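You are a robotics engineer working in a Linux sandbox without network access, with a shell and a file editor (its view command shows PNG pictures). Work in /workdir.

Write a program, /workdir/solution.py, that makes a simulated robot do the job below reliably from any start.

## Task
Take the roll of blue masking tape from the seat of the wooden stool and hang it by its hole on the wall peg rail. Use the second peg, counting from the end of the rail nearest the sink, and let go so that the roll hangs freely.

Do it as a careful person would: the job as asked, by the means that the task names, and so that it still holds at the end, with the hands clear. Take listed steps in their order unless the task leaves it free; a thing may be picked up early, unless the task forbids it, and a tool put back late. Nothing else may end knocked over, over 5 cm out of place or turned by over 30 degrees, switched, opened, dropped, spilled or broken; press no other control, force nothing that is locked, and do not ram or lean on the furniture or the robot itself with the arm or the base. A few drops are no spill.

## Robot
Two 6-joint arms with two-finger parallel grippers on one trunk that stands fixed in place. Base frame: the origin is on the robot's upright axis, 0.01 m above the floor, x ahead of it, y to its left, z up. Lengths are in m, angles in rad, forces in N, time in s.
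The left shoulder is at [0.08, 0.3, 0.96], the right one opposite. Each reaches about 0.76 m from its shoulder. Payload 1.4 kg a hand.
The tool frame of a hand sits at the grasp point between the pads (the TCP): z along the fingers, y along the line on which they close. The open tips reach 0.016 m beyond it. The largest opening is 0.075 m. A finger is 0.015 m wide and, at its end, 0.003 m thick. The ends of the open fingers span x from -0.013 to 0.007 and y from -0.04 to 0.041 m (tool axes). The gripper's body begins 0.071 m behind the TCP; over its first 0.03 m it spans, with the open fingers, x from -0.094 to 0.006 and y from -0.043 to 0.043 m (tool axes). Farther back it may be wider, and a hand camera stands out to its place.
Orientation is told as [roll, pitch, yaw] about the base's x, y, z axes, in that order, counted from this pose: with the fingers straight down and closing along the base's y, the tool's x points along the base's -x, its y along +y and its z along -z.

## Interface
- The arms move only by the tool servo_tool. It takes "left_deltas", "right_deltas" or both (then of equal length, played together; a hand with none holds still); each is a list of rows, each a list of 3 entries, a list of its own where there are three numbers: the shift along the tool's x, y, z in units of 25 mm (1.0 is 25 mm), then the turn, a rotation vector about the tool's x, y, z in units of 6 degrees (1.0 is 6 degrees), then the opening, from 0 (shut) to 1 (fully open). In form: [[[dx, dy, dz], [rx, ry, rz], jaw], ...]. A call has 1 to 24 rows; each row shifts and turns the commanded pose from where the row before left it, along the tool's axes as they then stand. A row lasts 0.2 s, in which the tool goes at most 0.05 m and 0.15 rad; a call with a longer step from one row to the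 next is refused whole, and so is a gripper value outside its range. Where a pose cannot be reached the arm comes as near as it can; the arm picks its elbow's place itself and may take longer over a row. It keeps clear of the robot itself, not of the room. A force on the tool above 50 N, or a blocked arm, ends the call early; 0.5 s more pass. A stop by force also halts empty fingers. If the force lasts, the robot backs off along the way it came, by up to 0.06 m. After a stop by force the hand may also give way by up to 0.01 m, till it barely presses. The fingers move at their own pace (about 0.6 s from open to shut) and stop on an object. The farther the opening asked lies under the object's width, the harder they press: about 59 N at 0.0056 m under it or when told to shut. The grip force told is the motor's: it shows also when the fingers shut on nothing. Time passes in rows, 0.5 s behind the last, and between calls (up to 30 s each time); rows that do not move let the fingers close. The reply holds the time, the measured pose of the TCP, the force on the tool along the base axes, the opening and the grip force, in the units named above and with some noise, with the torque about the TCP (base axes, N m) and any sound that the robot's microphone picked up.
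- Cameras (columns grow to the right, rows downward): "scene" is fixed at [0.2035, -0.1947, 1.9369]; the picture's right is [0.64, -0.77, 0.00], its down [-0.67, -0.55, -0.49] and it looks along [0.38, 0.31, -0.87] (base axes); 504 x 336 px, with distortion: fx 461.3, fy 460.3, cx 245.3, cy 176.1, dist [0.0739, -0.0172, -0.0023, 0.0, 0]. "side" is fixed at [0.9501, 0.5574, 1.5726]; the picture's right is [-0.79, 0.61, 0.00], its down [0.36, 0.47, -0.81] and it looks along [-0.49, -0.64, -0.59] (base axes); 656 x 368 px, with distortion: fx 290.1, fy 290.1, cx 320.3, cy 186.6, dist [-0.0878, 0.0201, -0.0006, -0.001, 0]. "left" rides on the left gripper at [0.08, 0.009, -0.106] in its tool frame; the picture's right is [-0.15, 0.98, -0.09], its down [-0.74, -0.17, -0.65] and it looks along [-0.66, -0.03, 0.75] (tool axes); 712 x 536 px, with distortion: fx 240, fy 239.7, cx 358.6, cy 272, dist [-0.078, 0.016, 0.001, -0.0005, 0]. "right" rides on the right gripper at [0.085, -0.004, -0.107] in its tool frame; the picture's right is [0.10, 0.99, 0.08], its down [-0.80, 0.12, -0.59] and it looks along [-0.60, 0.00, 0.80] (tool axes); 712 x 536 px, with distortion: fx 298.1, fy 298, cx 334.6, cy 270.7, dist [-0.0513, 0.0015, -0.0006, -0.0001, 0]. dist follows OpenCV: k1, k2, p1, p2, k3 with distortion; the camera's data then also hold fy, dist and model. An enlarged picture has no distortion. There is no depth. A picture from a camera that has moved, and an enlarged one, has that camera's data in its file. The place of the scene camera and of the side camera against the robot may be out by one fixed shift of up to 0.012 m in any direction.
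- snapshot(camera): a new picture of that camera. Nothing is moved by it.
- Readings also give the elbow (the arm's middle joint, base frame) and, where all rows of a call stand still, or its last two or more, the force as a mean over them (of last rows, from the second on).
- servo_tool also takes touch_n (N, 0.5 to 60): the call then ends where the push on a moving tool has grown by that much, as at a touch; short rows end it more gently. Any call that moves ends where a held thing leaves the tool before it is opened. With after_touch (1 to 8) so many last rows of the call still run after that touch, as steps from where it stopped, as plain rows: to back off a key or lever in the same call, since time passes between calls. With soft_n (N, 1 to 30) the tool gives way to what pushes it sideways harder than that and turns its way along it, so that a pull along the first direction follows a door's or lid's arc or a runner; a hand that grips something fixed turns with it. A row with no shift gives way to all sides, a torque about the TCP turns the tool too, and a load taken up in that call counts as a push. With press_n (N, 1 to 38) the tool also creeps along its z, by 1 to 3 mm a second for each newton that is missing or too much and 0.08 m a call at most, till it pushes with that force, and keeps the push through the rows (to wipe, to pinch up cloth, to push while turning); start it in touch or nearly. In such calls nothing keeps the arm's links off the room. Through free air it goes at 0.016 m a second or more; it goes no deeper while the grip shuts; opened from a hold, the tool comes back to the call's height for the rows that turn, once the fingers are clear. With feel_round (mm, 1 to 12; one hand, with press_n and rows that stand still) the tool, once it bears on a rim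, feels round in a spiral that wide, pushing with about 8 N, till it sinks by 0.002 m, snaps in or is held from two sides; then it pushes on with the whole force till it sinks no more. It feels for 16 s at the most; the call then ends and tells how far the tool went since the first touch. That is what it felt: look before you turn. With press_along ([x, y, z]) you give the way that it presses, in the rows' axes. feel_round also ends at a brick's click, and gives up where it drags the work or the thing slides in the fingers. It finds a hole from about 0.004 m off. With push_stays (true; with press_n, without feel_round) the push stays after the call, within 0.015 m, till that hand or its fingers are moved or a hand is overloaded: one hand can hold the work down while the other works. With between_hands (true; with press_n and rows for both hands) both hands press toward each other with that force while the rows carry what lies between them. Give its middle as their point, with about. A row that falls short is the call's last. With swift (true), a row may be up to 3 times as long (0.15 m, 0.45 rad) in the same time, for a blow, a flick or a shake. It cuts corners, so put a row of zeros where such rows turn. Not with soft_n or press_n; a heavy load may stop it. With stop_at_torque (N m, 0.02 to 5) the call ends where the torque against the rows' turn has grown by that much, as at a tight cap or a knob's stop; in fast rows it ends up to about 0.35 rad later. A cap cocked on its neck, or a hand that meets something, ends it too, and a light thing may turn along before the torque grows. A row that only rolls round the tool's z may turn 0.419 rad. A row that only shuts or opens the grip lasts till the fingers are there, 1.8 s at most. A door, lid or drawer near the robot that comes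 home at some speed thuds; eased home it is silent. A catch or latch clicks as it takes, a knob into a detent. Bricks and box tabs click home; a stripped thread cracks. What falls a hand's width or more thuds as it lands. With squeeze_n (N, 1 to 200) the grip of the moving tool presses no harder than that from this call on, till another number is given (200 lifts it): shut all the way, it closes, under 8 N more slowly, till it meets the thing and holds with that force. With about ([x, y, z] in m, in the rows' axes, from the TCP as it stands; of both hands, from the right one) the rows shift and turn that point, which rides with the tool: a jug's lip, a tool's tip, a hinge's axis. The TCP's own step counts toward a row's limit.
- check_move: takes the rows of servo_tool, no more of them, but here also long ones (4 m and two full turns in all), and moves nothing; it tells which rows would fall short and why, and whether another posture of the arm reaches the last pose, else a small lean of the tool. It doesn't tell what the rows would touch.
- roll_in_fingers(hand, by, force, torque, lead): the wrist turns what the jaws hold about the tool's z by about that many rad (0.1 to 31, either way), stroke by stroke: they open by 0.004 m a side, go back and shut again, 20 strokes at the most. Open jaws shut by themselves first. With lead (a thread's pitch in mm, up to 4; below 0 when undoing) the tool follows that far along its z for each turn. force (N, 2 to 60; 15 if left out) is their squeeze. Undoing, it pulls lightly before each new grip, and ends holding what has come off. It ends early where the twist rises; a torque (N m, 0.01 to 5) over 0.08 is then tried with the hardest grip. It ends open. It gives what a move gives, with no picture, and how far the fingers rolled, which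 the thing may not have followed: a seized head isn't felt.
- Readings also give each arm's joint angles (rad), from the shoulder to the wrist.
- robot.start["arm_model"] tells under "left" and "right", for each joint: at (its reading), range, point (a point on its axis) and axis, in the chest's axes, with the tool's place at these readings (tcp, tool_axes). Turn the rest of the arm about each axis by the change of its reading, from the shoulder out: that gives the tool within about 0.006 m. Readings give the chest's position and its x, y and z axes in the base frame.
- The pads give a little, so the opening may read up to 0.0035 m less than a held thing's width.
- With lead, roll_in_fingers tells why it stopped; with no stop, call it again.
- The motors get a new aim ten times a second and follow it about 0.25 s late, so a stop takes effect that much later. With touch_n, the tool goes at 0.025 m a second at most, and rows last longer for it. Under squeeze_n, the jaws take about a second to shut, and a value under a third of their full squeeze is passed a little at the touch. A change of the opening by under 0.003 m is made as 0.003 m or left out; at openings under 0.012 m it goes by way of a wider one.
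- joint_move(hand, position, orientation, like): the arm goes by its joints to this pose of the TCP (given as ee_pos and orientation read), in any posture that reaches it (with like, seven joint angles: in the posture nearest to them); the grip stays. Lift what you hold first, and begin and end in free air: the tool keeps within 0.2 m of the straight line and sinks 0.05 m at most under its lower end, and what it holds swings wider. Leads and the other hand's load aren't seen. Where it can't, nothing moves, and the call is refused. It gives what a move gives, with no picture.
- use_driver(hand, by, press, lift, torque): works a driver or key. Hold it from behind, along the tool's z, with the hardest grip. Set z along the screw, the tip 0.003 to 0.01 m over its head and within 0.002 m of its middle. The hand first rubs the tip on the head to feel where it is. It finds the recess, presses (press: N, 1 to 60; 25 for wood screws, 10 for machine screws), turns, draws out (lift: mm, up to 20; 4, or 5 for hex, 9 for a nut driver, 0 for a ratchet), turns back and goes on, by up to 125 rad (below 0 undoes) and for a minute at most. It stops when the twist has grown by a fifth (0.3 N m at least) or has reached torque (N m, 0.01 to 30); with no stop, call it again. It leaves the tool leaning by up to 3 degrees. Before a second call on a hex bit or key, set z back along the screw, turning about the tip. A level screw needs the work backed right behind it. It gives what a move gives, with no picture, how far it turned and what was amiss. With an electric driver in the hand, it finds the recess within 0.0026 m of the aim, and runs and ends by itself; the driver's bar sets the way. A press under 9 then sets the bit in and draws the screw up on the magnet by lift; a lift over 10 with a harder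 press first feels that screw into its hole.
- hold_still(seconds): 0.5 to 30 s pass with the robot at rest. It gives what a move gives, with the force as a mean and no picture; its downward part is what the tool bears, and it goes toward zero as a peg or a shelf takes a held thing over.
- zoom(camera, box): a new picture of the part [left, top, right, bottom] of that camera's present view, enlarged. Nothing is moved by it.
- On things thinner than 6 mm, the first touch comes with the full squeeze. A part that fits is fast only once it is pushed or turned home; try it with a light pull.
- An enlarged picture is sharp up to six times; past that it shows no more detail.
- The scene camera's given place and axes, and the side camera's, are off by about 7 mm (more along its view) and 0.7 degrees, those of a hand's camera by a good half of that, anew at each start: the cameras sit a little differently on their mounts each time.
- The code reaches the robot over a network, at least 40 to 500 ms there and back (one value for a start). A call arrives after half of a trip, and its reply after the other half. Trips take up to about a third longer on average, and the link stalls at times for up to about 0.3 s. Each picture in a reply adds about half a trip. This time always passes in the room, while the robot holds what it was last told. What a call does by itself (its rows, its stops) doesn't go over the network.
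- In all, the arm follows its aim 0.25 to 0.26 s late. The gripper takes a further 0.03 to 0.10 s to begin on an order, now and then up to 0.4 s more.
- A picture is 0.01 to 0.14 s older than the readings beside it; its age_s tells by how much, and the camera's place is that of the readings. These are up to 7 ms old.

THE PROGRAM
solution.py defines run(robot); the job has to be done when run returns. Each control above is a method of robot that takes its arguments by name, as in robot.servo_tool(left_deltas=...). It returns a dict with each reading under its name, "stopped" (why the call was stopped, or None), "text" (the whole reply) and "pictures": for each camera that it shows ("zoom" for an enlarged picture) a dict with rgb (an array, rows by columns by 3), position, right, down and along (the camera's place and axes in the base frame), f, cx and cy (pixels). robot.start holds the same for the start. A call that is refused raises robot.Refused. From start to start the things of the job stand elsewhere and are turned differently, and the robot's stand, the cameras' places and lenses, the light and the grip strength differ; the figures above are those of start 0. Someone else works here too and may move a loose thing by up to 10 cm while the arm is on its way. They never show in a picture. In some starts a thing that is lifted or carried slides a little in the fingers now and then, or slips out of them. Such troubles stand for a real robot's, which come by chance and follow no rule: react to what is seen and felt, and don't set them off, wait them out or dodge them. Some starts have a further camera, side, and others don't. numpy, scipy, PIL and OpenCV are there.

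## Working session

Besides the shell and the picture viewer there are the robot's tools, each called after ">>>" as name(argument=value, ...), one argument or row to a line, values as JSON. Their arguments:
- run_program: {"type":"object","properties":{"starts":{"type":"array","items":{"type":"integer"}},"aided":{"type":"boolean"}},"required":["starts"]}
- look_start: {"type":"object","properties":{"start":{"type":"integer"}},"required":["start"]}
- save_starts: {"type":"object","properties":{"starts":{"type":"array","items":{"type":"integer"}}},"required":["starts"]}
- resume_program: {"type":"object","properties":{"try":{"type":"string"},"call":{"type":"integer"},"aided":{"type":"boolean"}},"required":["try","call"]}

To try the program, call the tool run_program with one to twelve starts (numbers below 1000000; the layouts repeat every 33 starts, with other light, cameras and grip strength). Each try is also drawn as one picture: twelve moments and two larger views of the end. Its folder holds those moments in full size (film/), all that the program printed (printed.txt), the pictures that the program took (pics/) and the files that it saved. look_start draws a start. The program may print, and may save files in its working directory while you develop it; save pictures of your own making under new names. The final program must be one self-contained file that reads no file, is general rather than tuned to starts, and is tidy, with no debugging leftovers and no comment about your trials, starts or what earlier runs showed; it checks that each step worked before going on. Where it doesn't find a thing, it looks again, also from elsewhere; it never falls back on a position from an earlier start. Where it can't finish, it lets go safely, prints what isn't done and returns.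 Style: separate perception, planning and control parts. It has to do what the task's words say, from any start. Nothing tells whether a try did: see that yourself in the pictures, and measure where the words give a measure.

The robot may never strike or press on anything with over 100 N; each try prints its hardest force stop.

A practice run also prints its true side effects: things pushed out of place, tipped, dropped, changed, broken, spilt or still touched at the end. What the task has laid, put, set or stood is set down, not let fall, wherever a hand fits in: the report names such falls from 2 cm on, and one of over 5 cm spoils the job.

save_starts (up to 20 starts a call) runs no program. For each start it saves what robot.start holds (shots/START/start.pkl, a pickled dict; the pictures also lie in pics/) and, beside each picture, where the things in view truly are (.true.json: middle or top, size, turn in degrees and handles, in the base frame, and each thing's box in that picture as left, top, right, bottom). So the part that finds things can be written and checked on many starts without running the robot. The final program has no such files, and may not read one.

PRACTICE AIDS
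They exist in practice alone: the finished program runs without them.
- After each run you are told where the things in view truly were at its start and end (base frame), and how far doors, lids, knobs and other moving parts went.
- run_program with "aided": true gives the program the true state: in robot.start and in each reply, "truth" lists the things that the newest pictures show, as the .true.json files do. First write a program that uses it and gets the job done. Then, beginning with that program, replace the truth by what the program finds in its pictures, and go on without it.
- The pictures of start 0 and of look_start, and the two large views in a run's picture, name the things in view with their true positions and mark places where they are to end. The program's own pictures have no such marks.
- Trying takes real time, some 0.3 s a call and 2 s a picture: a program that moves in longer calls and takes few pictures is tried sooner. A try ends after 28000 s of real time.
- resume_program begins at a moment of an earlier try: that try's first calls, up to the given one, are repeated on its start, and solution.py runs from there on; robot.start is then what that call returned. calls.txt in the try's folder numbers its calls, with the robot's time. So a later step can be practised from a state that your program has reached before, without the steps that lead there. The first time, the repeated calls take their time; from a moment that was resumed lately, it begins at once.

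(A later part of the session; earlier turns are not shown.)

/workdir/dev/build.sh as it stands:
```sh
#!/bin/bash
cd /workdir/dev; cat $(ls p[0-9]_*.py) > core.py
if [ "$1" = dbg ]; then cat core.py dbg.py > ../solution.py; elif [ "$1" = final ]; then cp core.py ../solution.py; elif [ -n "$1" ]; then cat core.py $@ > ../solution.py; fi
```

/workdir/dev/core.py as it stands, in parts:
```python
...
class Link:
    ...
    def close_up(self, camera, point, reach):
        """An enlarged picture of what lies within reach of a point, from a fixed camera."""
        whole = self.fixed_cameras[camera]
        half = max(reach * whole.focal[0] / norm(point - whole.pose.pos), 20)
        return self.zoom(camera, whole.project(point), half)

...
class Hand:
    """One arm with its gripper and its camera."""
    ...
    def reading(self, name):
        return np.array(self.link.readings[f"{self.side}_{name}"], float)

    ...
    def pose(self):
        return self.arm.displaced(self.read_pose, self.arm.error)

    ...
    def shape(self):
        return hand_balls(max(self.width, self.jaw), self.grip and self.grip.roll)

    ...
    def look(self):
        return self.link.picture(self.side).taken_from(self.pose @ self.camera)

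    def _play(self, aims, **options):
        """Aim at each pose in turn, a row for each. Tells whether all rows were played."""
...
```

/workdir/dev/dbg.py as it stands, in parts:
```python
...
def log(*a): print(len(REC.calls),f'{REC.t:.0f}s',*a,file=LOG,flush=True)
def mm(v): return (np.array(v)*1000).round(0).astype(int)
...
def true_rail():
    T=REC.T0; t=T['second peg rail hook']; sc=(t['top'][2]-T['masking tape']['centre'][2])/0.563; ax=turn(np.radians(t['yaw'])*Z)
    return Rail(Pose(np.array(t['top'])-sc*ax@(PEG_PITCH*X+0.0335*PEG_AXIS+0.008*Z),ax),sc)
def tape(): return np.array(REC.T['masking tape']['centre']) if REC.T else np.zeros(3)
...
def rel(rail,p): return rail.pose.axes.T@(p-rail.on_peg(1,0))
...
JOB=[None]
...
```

View /workdir/dev/ends_027.png

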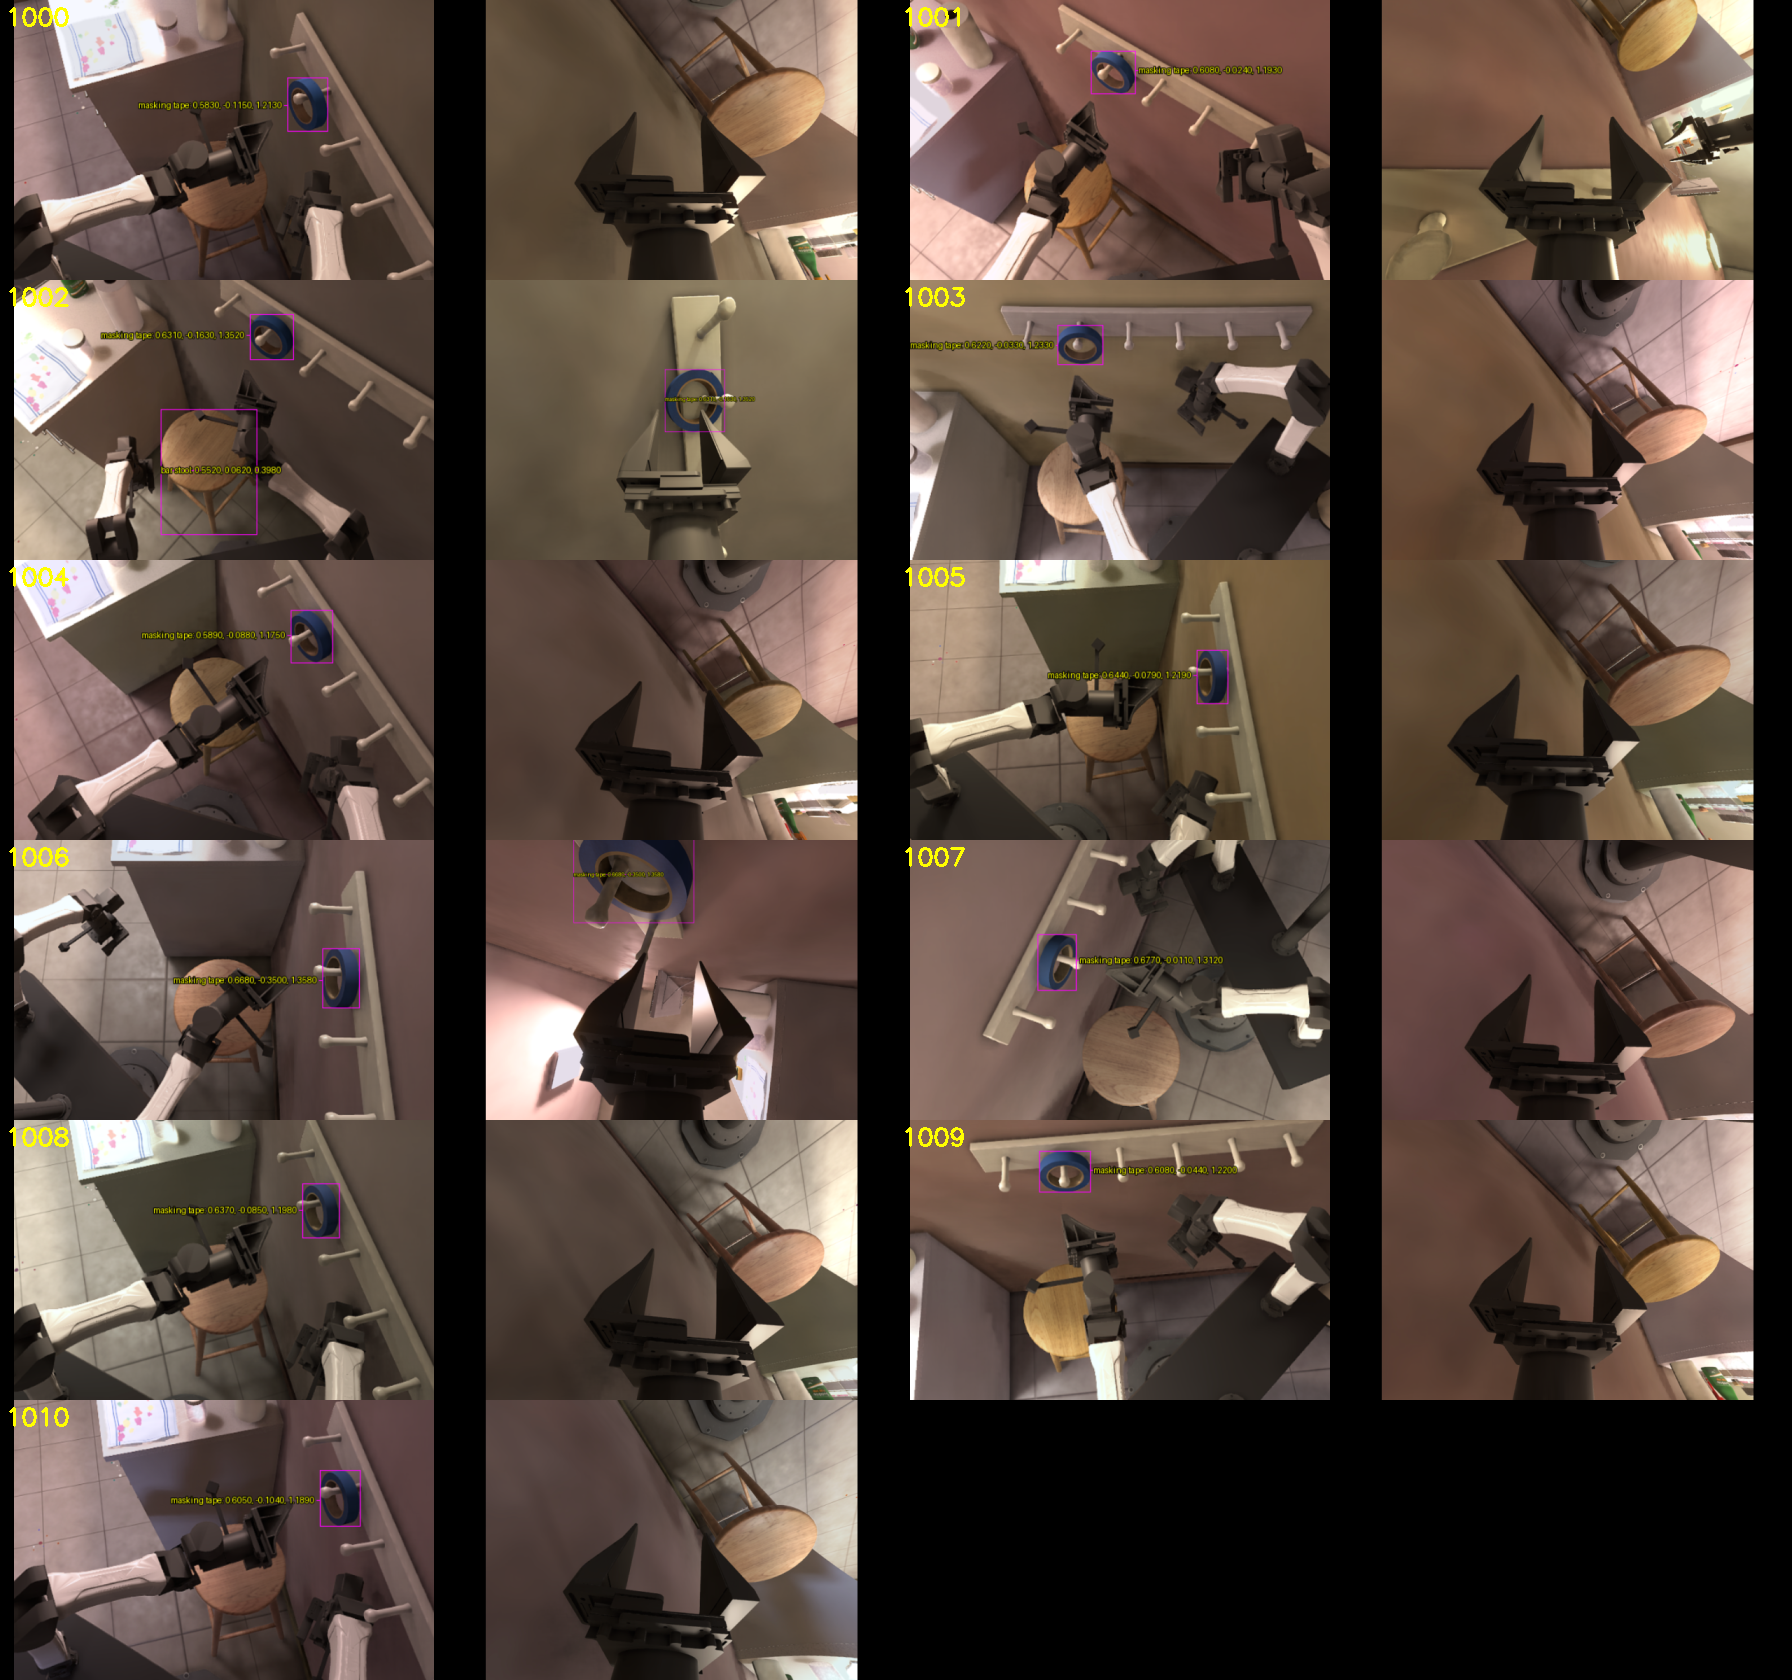

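>>> run_program(
  starts=[1011,1012,1013,1014,1015,1016,1017,1018,1019,1020,1021],
)

```text
start 1011: the program ran to its end; ended at 391 s after 216 calls; force stops 0; side effects: masking tape on the floor; picture: runs/028_start1011/film.png
truly, at the start (base frame, m): masking tape middle [0.588, 0.194, 0.78], turned -76.0 degrees; second peg rail hook top [0.633, -0.065, 1.363], turned -131.0 degrees; bar stool middle [0.523, 0.134, 0.383], turned 139.0 degrees
truly, at the end (base frame, m): second peg rail hook top [0.633, -0.065, 1.363], turned -131.0 degrees; bar stool middle [0.523, 0.134, 0.383], turned 139.0 degrees
A step failed: the roll is not to be seen on the stool.
A step failed: the roll is not to be seen on the stool.
A step failed: the roll is not to be seen on the stool.
A step failed: the roll is not to be seen on the stool.
A step failed: the roll is not to be seen on the stool.
A step failed: the roll is not to be seen on the stool.
A step failed: the roll is not to be seen on the stool.
Not done: the roll does not hang on the second peg, as no attempt left it there.

start 1012: the program ran to its end; ended at 86 s after 52 calls; force stops 0; side effects: none; picture: runs/028_start1012/film.png
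truly, at the start (base frame, m): masking tape middle [0.545, -0.237, 0.815], turned -56.0 degrees; second peg rail hook top [0.661, -0.528, 1.419], turned -141.0 degrees; bar stool middle [0.579, -0.31, 0.402], turned 130.0 degrees
truly, at the end (base frame, m): masking tape middle [0.653, -0.519, 1.377], turned -123.0 degrees; second peg rail hook top [0.661, -0.528, 1.419], turned -141.0 degrees
The roll hangs on the second peg.

start 1013: the program ran to its end; ended at 89 s after 45 calls; force stops 0; side effects: none; picture: runs/028_start1013/film.png
truly, at the start (base frame, m): masking tape middle [0.641, -0.145, 0.811], turned -115.0 degrees; second peg rail hook top [0.642, -0.359, 1.413], turned -132.0 degrees; bar stool middle [0.538, -0.143, 0.4], turned 146.0 degrees; cotton rag middle [0.77, 0.456, 0.982], its own corners [[0.757, 0.643, 0.982], [0.587, 0.451, 0.982], [0.78, 0.278, 0.982], [0.95, 0.469, 0.982]], 100% lying open
truly, at the end (base frame, m): masking tape middle [0.65, -0.367, 1.368], turned -132.0 degrees; second peg rail hook top [0.642, -0.359, 1.413], turned -132.0 degrees; cotton rag middle [0.77, 0.456, 0.982], its own corners [[0.757, 0.643, 0.982], [0.587, 0.451, 0.982], [0.78, 0.278, 0.982], [0.95, 0.469, 0.982]], 100% lying open
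The roll hangs on the second peg.

start 1014: the program ran to its end; ended at 100 s after 53 calls; force stops 0; side effects: none; picture: runs/028_start1014/film.png
truly, at the start (base frame, m): masking tape middle [0.582, -0.223, 0.809], turned -17.0 degrees; second peg rail hook top [0.542, -0.529, 1.415], turned -179.0 degrees; bar stool middle [0.604, -0.317, 0.395], turned 92.0 degrees
truly, at the end (base frame, m): masking tape middle [0.542, -0.516, 1.374], turned 14.0 degrees; second peg rail hook top [0.542, -0.529, 1.415], turned -179.0 degrees
A step failed: the roll is no longer where it was.
The roll hangs on the second peg.

start 1015: the program ran to its end; ended at 85 s after 48 calls; force stops 0; side effects: none; picture: runs/028_start1015/film.png
truly, at the start (base frame, m): masking tape middle [0.576, 0.126, 0.784], turned -19.0 degrees; second peg rail hook top [0.651, -0.049, 1.365], turned -134.0 degrees; bar stool middle [0.556, 0.139, 0.388], turned 134.0 degrees
truly, at the end (base frame, m): masking tape middle [0.652, -0.05, 1.322], turned -4.0 degrees; second peg rail hook top [0.651, -0.049, 1.365], turned -134.0 degrees
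The roll hangs on the second peg.

start 1016: the program ran to its end; ended at 105 s after 48 calls; force stops 0; side effects: none; picture: runs/028_start1016/film.png
truly, at the start (base frame, m): masking tape middle [0.502, 0.037, 0.778], turned -64.0 degrees; second peg rail hook top [0.654, -0.164, 1.36], turned -140.0 degrees
truly, at the end (base frame, m): masking tape middle [0.647, -0.157, 1.32], turned -107.0 degrees; second peg rail hook top [0.654, -0.164, 1.36], turned -140.0 degrees
The roll hangs on the second peg.

start 1017: the program ran to its end; ended at 141 s after 67 calls; force stops 0; side effects: none; picture: runs/028_start1017/film.png
truly, at the start (base frame, m): masking tape middle [0.553, -0.043, 0.797], turned -104.0 degrees; second peg rail hook top [0.662, -0.179, 1.391], turned -133.0 degrees; bar stool middle [0.554, 0.022, 0.391], turned 137.0 degrees
truly, at the end (base frame, m): masking tape middle [0.655, -0.173, 1.35], turned -129.0 degrees; second peg rail hook top [0.662, -0.179, 1.391], turned -133.0 degrees; bar stool middle [0.554, 0.022, 0.391], turned 137.0 degrees
A step failed: the roll is no longer where it was.
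The roll hangs on the second peg.

start 1018: the program ran to its end; ended at 107 s after 54 calls; force stops 0; side effects: none; picture: runs/028_start1018/film.png
truly, at the start (base frame, m): masking tape middle [0.475, 0.12, 0.795], turned -147.0 degrees; second peg rail hook top [0.617, -0.041, 1.391], turned -132.0 degrees; bar stool middle [0.523, 0.146, 0.388], turned 135.0 degrees
truly, at the end (base frame, m): masking tape middle [0.633, -0.055, 1.346], turned -134.0 degrees; second peg rail hook top [0.617, -0.041, 1.391], turned -132.0 degrees
A step failed: the roll is no longer where it was.
The roll hangs on the second peg.

start 1019: the program ran to its end; ended at 99 s after 50 calls; force stops 0; side effects: none; picture: runs/028_start1019/film.png
truly, at the start (base frame, m): masking tape middle [0.57, 0.142, 0.721], turned 12.0 degrees; second peg rail hook top [0.603, -0.039, 1.253], turned -134.0 degrees; bar stool middle [0.498, 0.15, 0.358], turned 138.0 degrees
truly, at the end (base frame, m): masking tape middle [0.599, -0.034, 1.215], turned -121.0 degrees; second peg rail hook top [0.603, -0.039, 1.253], turned -134.0 degrees
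The roll hangs on the second peg.

start 1020: the program ran to its end; ended at 137 s after 69 calls; force stops 0; side effects: none; picture: runs/028_start1020/film.png
truly, at the start (base frame, m): masking tape middle [0.538, 0.108, 0.686], turned 107.0 degrees; second peg rail hook top [0.641, -0.145, 1.205], turned -138.0 degrees
truly, at the end (base frame, m): masking tape middle [0.654, -0.159, 1.166], turned 43.0 degrees; second peg rail hook top [0.641, -0.145, 1.205], turned -138.0 degrees
The roll hangs on the second peg.

start 1021: the program ran to its end; ended at 87 s after 51 calls; force stops 0; side effects: none; picture: runs/028_start1021/film.png
truly, at the start (base frame, m): masking tape middle [0.2, -0.688, 0.81], turned 36.0 degrees; second peg rail hook top [0.004, -0.708, 1.413], turned 131.0 degrees
truly, at the end (base frame, m): masking tape middle [0.01, -0.705, 1.37], turned 132.0 degrees; second peg rail hook top [0.004, -0.708, 1.413], turned 131.0 degrees
The roll hangs on the second peg.
```

>>> run_program(
  starts=[1022,1023,1024,1025,1026,1027,1028,1029,1030,1031,1032],
)

```text
start 1022: the program ran to its end; ended at 95 s after 47 calls; force stops 0; side effects: none; picture: runs/029_start1022/film.png
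truly, at the start (base frame, m): masking tape middle [0.473, 0.231, 0.793], turned -127.0 degrees; second peg rail hook top [0.584, -0.049, 1.388], turned -141.0 degrees; bar stool middle [0.504, 0.168, 0.387], turned 133.0 degrees
truly, at the end (base frame, m): masking tape middle [0.59, -0.056, 1.343], turned -144.0 degrees; second peg rail hook top [0.584, -0.049, 1.388], turned -141.0 degrees
The roll hangs on the second peg.

start 1023: the program ran to its end; ended at 89 s after 47 calls; force stops 0; side effects: none; picture: runs/029_start1023/film.png
truly, at the start (base frame, m): masking tape middle [0.564, 0.21, 0.709], turned 33.0 degrees; second peg rail hook top [0.638, -0.069, 1.246], turned -134.0 degrees; bar stool middle [0.549, 0.125, 0.342], turned 139.0 degrees
truly, at the end (base frame, m): masking tape middle [0.637, -0.068, 1.207], turned 47.0 degrees; second peg rail hook top [0.638, -0.069, 1.246], turned -134.0 degrees
The roll hangs on the second peg.

start 1024: the program ran to its end; ended at 105 s after 53 calls; force stops 0; side effects: none; picture: runs/029_start1024/film.png
truly, at the start (base frame, m): masking tape middle [0.546, 0.068, 0.796], turned -17.0 degrees; second peg rail hook top [0.661, -0.192, 1.388], turned -134.0 degrees
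truly, at the end (base frame, m): masking tape middle [0.677, -0.207, 1.343], turned 41.0 degrees; second peg rail hook top [0.661, -0.192, 1.388], turned -134.0 degrees
A step failed: the roll is no longer where it was.
The roll hangs on the second peg.

start 1025: the program ran to its end; ended at 105 s after 49 calls; force stops 0; side effects: none; picture: runs/029_start1025/film.png
truly, at the start (base frame, m): masking tape middle [0.515, 0.16, 0.764], turned -106.0 degrees; second peg rail hook top [0.604, 0.011, 1.341], turned -130.0 degrees; bar stool middle [0.503, 0.19, 0.37], turned 137.0 degrees
truly, at the end (base frame, m): masking tape middle [0.603, 0.012, 1.299], turned -133.0 degrees; second peg rail hook top [0.604, 0.011, 1.341], turned -130.0 degrees
The roll hangs on the second peg.

start 1026: the program ran to its end; ended at 99 s after 55 calls; force stops 0; side effects: none; picture: runs/029_start1026/film.png
truly, at the start (base frame, m): masking tape middle [0.42, 0.177, 0.762], turned 132.0 degrees; second peg rail hook top [0.616, -0.015, 1.337], turned -129.0 degrees; bar stool middle [0.503, 0.162, 0.37], turned 141.0 degrees
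truly, at the end (base frame, m): masking tape middle [0.633, -0.026, 1.294], turned 52.0 degrees; second peg rail hook top [0.616, -0.015, 1.337], turned -129.0 degrees
A step failed: the roll is no longer where it was.
The roll hangs on the second peg.

start 1027: the program ran to its end; ended at 102 s after 47 calls; force stops 0; side effects: none; picture: runs/029_start1027/film.png
truly, at the start (base frame, m): masking tape middle [0.45, 0.126, 0.736], turned -87.0 degrees; second peg rail hook top [0.578, -0.069, 1.283], turned -136.0 degrees; bar stool middle [0.49, 0.118, 0.363], turned 136.0 degrees
truly, at the end (base frame, m): masking tape middle [0.593, -0.083, 1.241], turned -135.0 degrees; second peg rail hook top [0.578, -0.069, 1.283], turned -136.0 degrees
The roll hangs on the second peg.

start 1028: the program ran to its end; ended at 97 s after 49 calls; force stops 0; side effects: none; picture: runs/029_start1028/film.png
truly, at the start (base frame, m): masking tape middle [0.57, 0.093, 0.698], turned -108.0 degrees; second peg rail hook top [0.684, -0.061, 1.224], turned -135.0 degrees
truly, at the end (base frame, m): masking tape middle [0.682, -0.06, 1.186], turned -129.0 degrees; second peg rail hook top [0.684, -0.061, 1.224], turned -135.0 degrees
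The roll hangs on the second peg.

start 1029: the program ran to its end; ended at 98 s after 58 calls; force stops 0; side effects: none; picture: runs/029_start1029/film.png
truly, at the start (base frame, m): masking tape middle [0.591, 0.149, 0.727], turned 87.0 degrees; second peg rail hook top [0.615, -0.062, 1.271], turned -134.0 degrees; bar stool middle [0.515, 0.124, 0.356], turned 138.0 degrees
truly, at the end (base frame, m): masking tape middle [0.606, -0.052, 1.233], turned 107.0 degrees; second peg rail hook top [0.615, -0.062, 1.271], turned -134.0 degrees
A step failed: the fingers did not get over the roll's wall.
The roll hangs on the second peg.

start 1030: the program ran to its end; ended at 105 s after 48 calls; force stops 0; side effects: none; picture: runs/029_start1030/film.png
truly, at the start (base frame, m): masking tape middle [0.471, 0.508, 0.809], turned 132.0 degrees; second peg rail hook top [0.625, 0.387, 1.41], turned -90.0 degrees; bar stool middle [0.405, 0.471, 0.399], turned 175.0 degrees
truly, at the end (base frame, m): masking tape middle [0.639, 0.387, 1.365], turned 87.0 degrees; second peg rail hook top [0.625, 0.387, 1.41], turned -90.0 degrees
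The roll hangs on the second peg.

start 1031: the program ran to its end; ended at 92 s after 49 calls; force stops 0; side effects: none; picture: runs/029_start1031/film.png
truly, at the start (base frame, m): masking tape middle [0.588, 0.08, 0.704], turned 9.0 degrees; second peg rail hook top [0.629, -0.007, 1.232], turned -133.0 degrees; bar stool middle [0.549, 0.146, 0.344], turned 137.0 degrees
truly, at the end (base frame, m): masking tape middle [0.639, -0.017, 1.193], turned 52.0 degrees; second peg rail hook top [0.629, -0.007, 1.232], turned -133.0 degrees
The roll hangs on the second peg.

start 1032: the program ran to its end; ended at 98 s after 57 calls; force stops 0; side effects: none; picture: runs/029_start1032/film.png
truly, at the start (base frame, m): masking tape middle [0.527, 0.139, 0.717], turned 132.0 degrees; second peg rail hook top [0.581, -0.139, 1.257], turned -142.0 degrees
truly, at the end (base frame, m): masking tape middle [0.582, -0.141, 1.218], turned -153.0 degrees; second peg rail hook top [0.581, -0.139, 1.257], turned -142.0 degrees
A step failed: the roll is no longer where it was.
The roll hangs on the second peg.
```

View /workdir/runs/028_start1011/film.png

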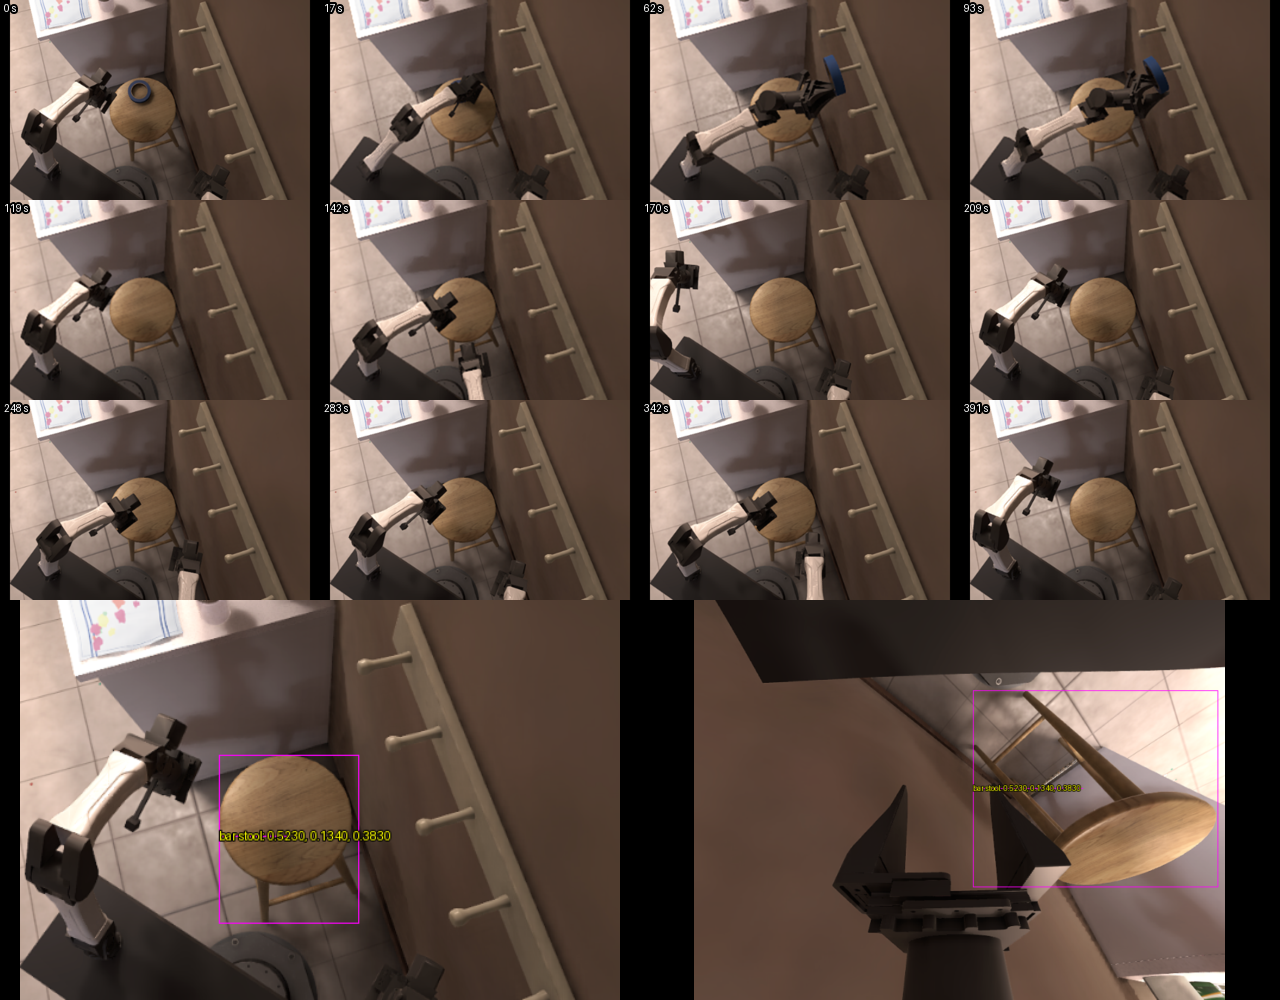

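```bash
cd /workdir/runs/028_start1011 && ls . film; ls pics | grep png | head -60 | tr '\n' ' '; head -56 calls.txt | cut -c1-200
```

```text
.:
calls.txt
film
film.png
pics
printed.txt
solution.py

film:
00_0s.png
01_17s.png
02_62s.png
03_93s.png
04_119s.png
05_142s.png
06_170s.png
07_209s.png
08_248s.png
09_283s.png
10_342s.png
11_391s.png
000_left.png 000_right.png 000_scene.png 000_side.png 001_scene.png 002_scene.png 003_zoom.png 006_left.png 008_left.png 012_left.png 014_left.png 018_left.png 019_left.png 022_left.png 023_zoom.png 026_left.png 027_zoom.png 032_left.png 033_zoom.png 037_left.png 038_zoom.png 041_left.png 042_zoom.png 045_left.png 046_zoom.png 058_zoom.png 059_zoom.png 060_left.png 061_right.png 062_scene.png 063_side.png 064_left.png 065_right.png 071_scene.png 072_side.png 073_left.png 074_right.png 079_scene.png 080_side.png 081_left.png 082_right.png 087_zoom.png 088_zoom.png 090_left.png 091_right.png 092_scene.png 093_side.png 094_left.png 095_right.png 099_scene.png 100_side.png 101_left.png 102_right.png 105_scene.png 106_side.png 107_left.png 108_right.png 114_zoom.png 115_zoom.png 116_left.png 1 0.6 s snapshot
2 4.4 s snapshot
3 5.3 s zoom
4 10.9 s servo_tool
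5 11.3 s snapshot
6 13.9 s servo_tool
7 14.3 s snapshot
8 17.4 s servo_tool
9 18.4 s servo_tool
10 18.7 s snapshot
11 21.1 s servo_tool
12 21.5 s snapshot
13 23.6 s servo_tool
14 25.0 s servo_tool
15 25.3 s snapshot
16 26.2 s snapshot
17 32.9 s servo_tool
18 33.2 s snapshot
19 34.0 s zoom
20 41.7 s servo_tool
21 42.0 s snapshot
22 42.8 s zoom
23 49.7 s servo_tool
24 51.0 s servo_tool
25 52.1 s servo_tool
26 52.4 s snapshot
27 53.3 s zoom
28 61.5 s servo_tool
29 63.2 s servo_tool
30 63.4 s snapshot
31 64.3 s zoom
32 71.7 s servo_tool
33 72.0 s snapshot
34 72.9 s zoom
35 79.9 s servo_tool
36 80.2 s snapshot
37 81.0 s zoom
38 88.2 s servo_tool
39 89.4 s servo_tool
40 90.7 s servo_tool
41 92.1 s servo_tool
42 93.5 s servo_tool
43 96.1 s servo_tool
44 97.6 s servo_tool
45 100.4 s hold_still
46 100.8 s zoom
47 101.4 s zoom
48 102.0 s snapshot
49 102.5 s snapshot
50 103.1 s snapshot
51 103.9 s snapshot
52 104.5 s snapshot
53 105.0 s snapshot
54 111.3 s servo_tool
55 112.3 s servo_tool
56 119.1 s servo_tool
```

```bash
cd /workdir/runs/028_start1011 && python3 - <<'E'
import cv2,numpy as np
def L(f,g=1.6):
    im=cv2.imread(f); return np.clip(cv2.resize(im,(640,480),interpolation=cv2.INTER_CUBIC)*g,0,255).astype(np.uint8)
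f=cv2.imread('film/03_93s.png'); print(f.shape); h,w=f.shape[:2]
c=f[int(h*.2):int(h*.6),int(w*.45):int(w*.8)]; cv2.imwrite('/tmp/c.png',c)
cv2.imwrite('/workdir/dev/fail1011.png',np.vstack([np.hstack([L('pics/041_left.png'),L('pics/045_left.png'),L('pics/018_left.png',1)]),np.hstack([L('pics/042_zoom.png'),L('pics/046_zoom.png'),L('/tmp/c.png')])]))
E
```

```text
(400, 640, 3)
```

View /workdir/dev/fail1011.png

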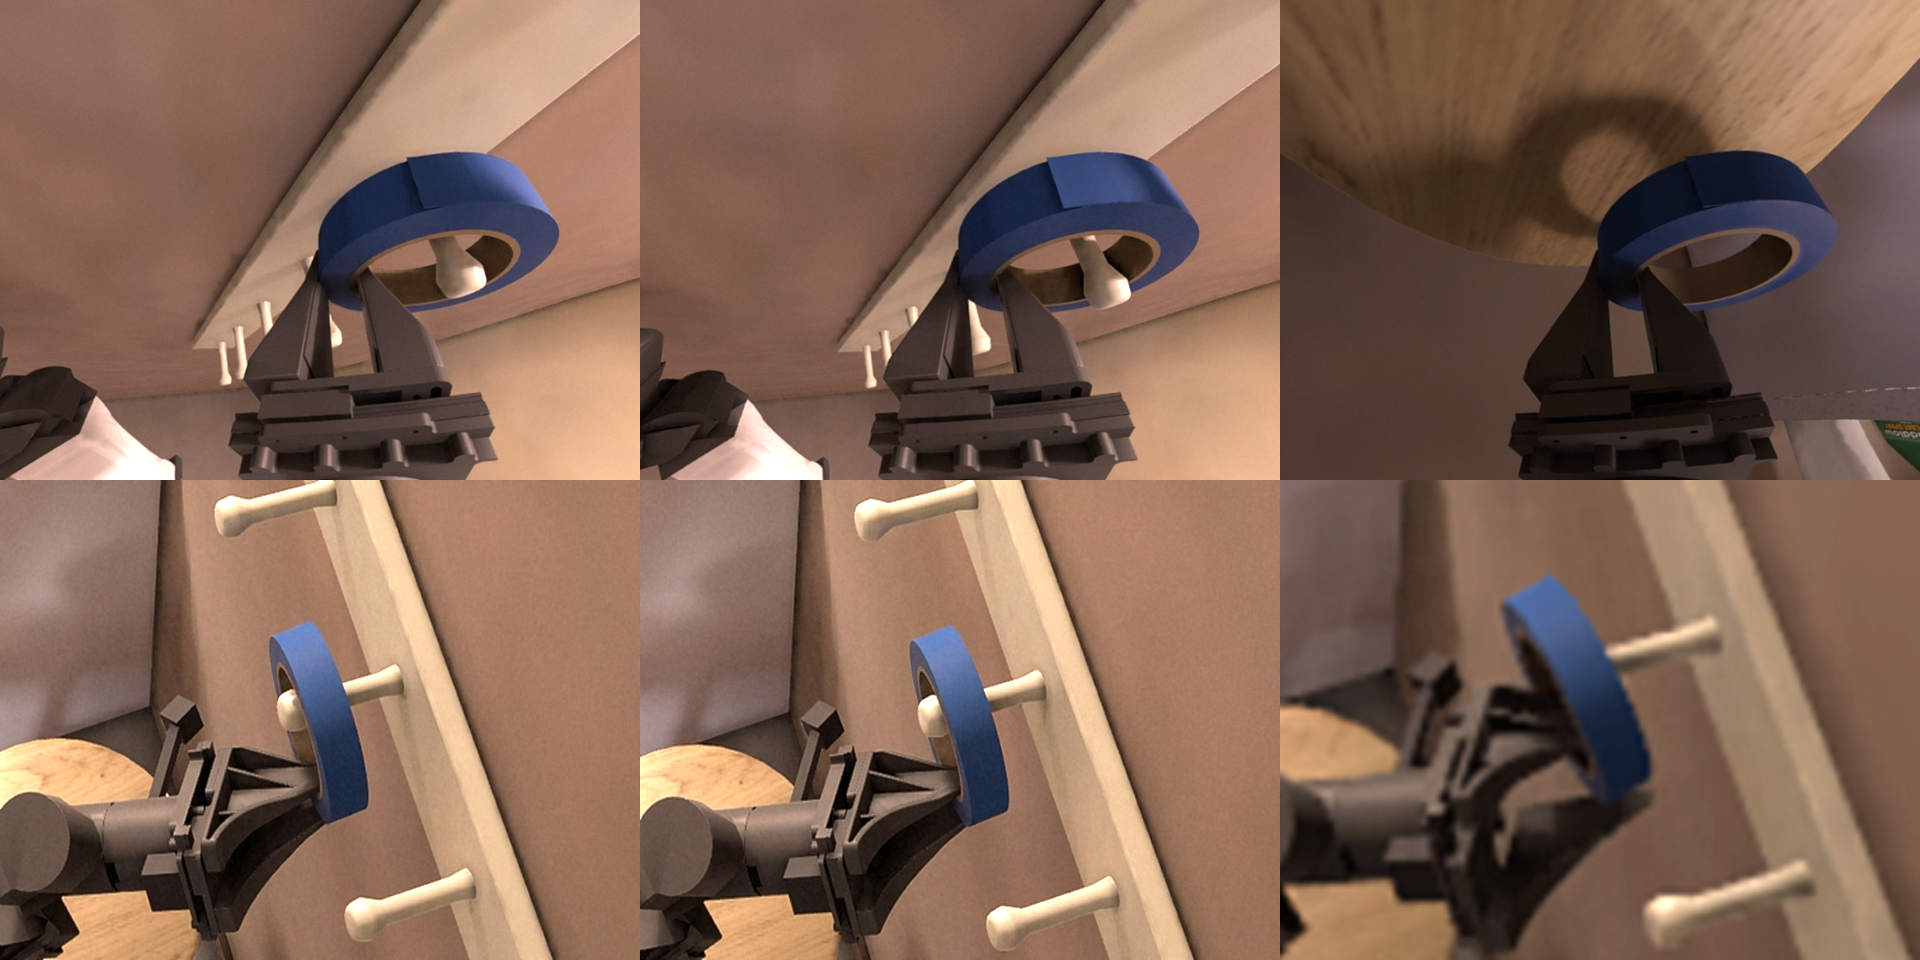

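```bash
cd /workdir/dev && cat > inj3.py <<'E'
def open2(self,width):
    held=self.grip; self.grip=None
    for opening in *(self.width+np.array([0.001,0.0042,0.0074,0.015])),width,width:
        self.jaw=opening; self._play([self.aim]*2)
        self.look(); self.link.close_up('scene',self.pose.pos,0.14)
        log('  opening',round(opening,4),self.width,'true',mm(rel(true_rail(),tape())),{k:v for k,v in REC.T['masking tape'].items() if k in('yaw','tilt','size','axis')},'tcp',mm(rel(JOB[0].rail,self.pose.pos)) if JOB[0] else '',self.reading('contact_force'))
Hand.open=open2
E
./build.sh dbg.py inj3.py
```

```text
(no output)
```

>>> run_program(
  starts=[1011],
  aided=true,
)

```text
start 1011: the program ran to its end; ended at 115 s after 65 calls; force stops 0; side effects: none; picture: runs/030_start1011/film.png
truly, at the start (base frame, m): masking tape middle [0.588, 0.194, 0.78], turned -76.0 degrees; second peg rail hook top [0.633, -0.065, 1.363], turned -131.0 degrees; bar stool middle [0.523, 0.134, 0.383], turned 139.0 degrees
truly, at the end (base frame, m): masking tape middle [0.645, -0.076, 1.319], turned -135.0 degrees; second peg rail hook top [0.633, -0.065, 1.363], turned -131.0 degrees
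A step failed: the roll is no longer where it was.
The roll hangs on the second peg.
```

```bash
cd /workdir/runs && cut -c1-210 030_start1011/log.txt | head -60
```

```text
1 0s count margin 0.38 shift 261
1 0s rail err [-5 -3 -2] 0.1 0.998
3 0s search err [-7 12 10] seat [-5 19]
3 0s PLAN left lean -24.0 side 1.0 cost 1.63 spot None
4 11s travel left [-0.   -0.02  0.02  0.   -0.01 -0.  ] clear [62]
5 11s lying (array([-1, -2, -4]), array([-0.3,  1.1]), 'vs expected', array([  6, -13, -14]))
8 15s lying (array([0, 0, 2]), array([-2.9,  1.5]), 'vs expected', array([-72,   0,   6]))
8 15s TROUBLE in fetch the roll is no longer where it was
8 15s HANGS False [-118 -292 -571]
11 15s search err [-8 -2 10] seat [-5 19]
11 15s PLAN left lean -24.0 side 1.0 cost 1.63 spot None
12 23s travel left [-0.    0.02 -0.01  0.01 -0.    0.  ] clear [70]
13 23s lying (array([ 0, -2, -3]), array([-1. ,  0.8]), 'vs expected', array([  8,   0, -13]))
16 27s lying (array([ 1,  1, -2]), array([-0.9,  0.6]), 'vs expected', array([2, 3, 1]))
18 32s advance True [-1 -1  0] [ 0.8 -0.2  1.6] slack 0.99
19 32s   grip change [ 0 -1  0] [0.2 0.3] depth 23 match 0.85 w 0.062
21 34s   grip change [-3 -1 -1] [0.4 0.9] depth 24 match 0.85 w 0.0182
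25 38s hanging d [43] into [-0.12  0.99  0.12] y 0.89 slack 0.21 clear [21]
26 46s travel left [-0.    0.02 -0.    0.02 -0.    0.01] clear [78]
28 46s   by_roll seen err [-7  0 -1] post [-2  0 10] before [-3 10 -1]
28 46s   locate sup 0.81 step [-2  6 -2] [-0.5  2.7 -1. ] ev [-0.23  0.52  0.51  0.52  0.22  0.    0.    0.  ]
28 46s   see_rail True est [ -72 -271    2] RELERR [-6 -1  0] armerr [-4 12 -4] [-1.2 -1.8 -1.5]
28 46s count margin 1.01 shift 0
28 46s hanging d [52] into [0.   0.99 0.12] y 0.74 slack 0.18 clear [22]
29 55s travel left [ 0.01 -0.01  0.02  0.02  0.01 -0.  ] clear [29]
31 55s   by_roll seen err [1 0 3] post [ 1 -1  5] before [-7 -5  3]
31 55s   locate sup 0.88 step [-1 -1 -2] [-0.1  1.1  0.8] ev [ 0.    0.02  0.24  0.16  0.21  0.39  0.5  -0.2 ]
31 55s   see_rail True est [  14 -117  -15] RELERR [-1  1  0] armerr [-4  4 -7] [-1.4 -1.6 -1.7]
32 62s advance True [-2  0  0] [-4.5  2.5 -3.4] slack 0.73
34 62s   by_roll seen err [ 1 -1  6] post [0 0 1] before [-1  1  0]
34 62s   locate sup 0.86 step [ 0  0 -1] [-0.   0.3  0.2] ev [ 0.    0.03  0.27  0.27  0.41  0.48  0.59 -0.23]
34 62s   see_rail True est [   5 -124   -4] RELERR [-1  0  0] armerr [-4  5 -8] [-1.6 -1.6 -1.6]
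36 73s advance True [ 1  0 -1] [-4.6  3.5 -4. ] slack 0.3
38 73s   by_roll seen err [1 1 3] post [1 1 2] before [ 1 -2  0]
38 73s   locate sup 0.73 step [-1  1  0] [0.3 0.1 0.3] ev [ 0.    0.02  0.1   0.12  0.2   0.28  0.28 -0.06]
38 73s   see_rail True est [  6 -74   5] RELERR [0 0 1] armerr [-3  4 -7] [-1.7 -1.8 -1.3]
39 80s advance True [-1 -1  0] [-7.8  5.5 -5. ] slack 0.21
41 80s   by_roll seen err [ 1 -4  2] post [ 0 -3  0] before [0 0 1]
41 80s   locate sup 0.85 step [0 1 0] [-0.2 -0.1  0. ] ev [ 0.    0.04  0.28  0.12  0.14  0.2   0.22 -0.06]
41 80s   see_rail True est [  9 -61  -3] RELERR [-1 -3  0] armerr [-5  6 -8] [-1.7 -1.8 -1.2]
42 88s lower True [ 2  1 -1] [-1.4  0.6 -1.1] slack 0.21
44 88s   by_roll seen err [ 1 -4  3] post [ 0 -3 -2] before [-3 -3  0]
44 88s   locate sup 0.86 step [0 0 1] [-0.2  0.   0.2] ev [ 0.    0.06  0.26  0.16  0.12  0.12  0.18 -0.09]
44 88s   see_rail True est [  3 -50 -22] RELERR [-1 -3  0] armerr [-6  6 -7] [-1.4 -1.5 -1.3]
47 96s   opening 0.019 0.0193 true [ -3 -19 -31] {'size': [0.116, 0.116, 0.026], 'yaw': -136.0, 'tilt': 84} tcp [ 32 -50 -61] [-4.8  1.6 -1.2]
50 99s   opening 0.0222 0.0223 true [ -1 -18 -32] {'size': [0.116, 0.116, 0.026], 'yaw': -136.0, 'tilt': 85} tcp [ 32 -50 -61] [-3.   1.5 -0.8]
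53 101s   opening 0.0254 0.0254 true [  0 -18 -32] {'size': [0.116, 0.116, 0.026], 'yaw': -135.0, 'tilt': 85} tcp [ 32 -50 -61] [-3.2  1.9 -1. ]
56 104s   opening 0.033 0.0334 true [  0 -18 -32] {'size': [0.116, 0.116, 0.026], 'yaw': -135.0, 'tilt': 85} tcp [ 32 -50 -61] [-2.7  1.1 -1.1]
59 106s   opening 0.05 0.0504 true [  0 -18 -32] {'size': [0.116, 0.116, 0.026], 'yaw': -135.0, 'tilt': 85} tcp [ 32 -50 -61] [-2.4  2.  -1.5]
62 108s   opening 0.05 0.0504 true [  0 -18 -32] {'size': [0.116, 0.116, 0.026], 'yaw': -135.0, 'tilt': 85} tcp [ 32 -50 -61] [-3.5  1.1 -0.7]
65 114s HANGS True [  0 -18 -32]
```

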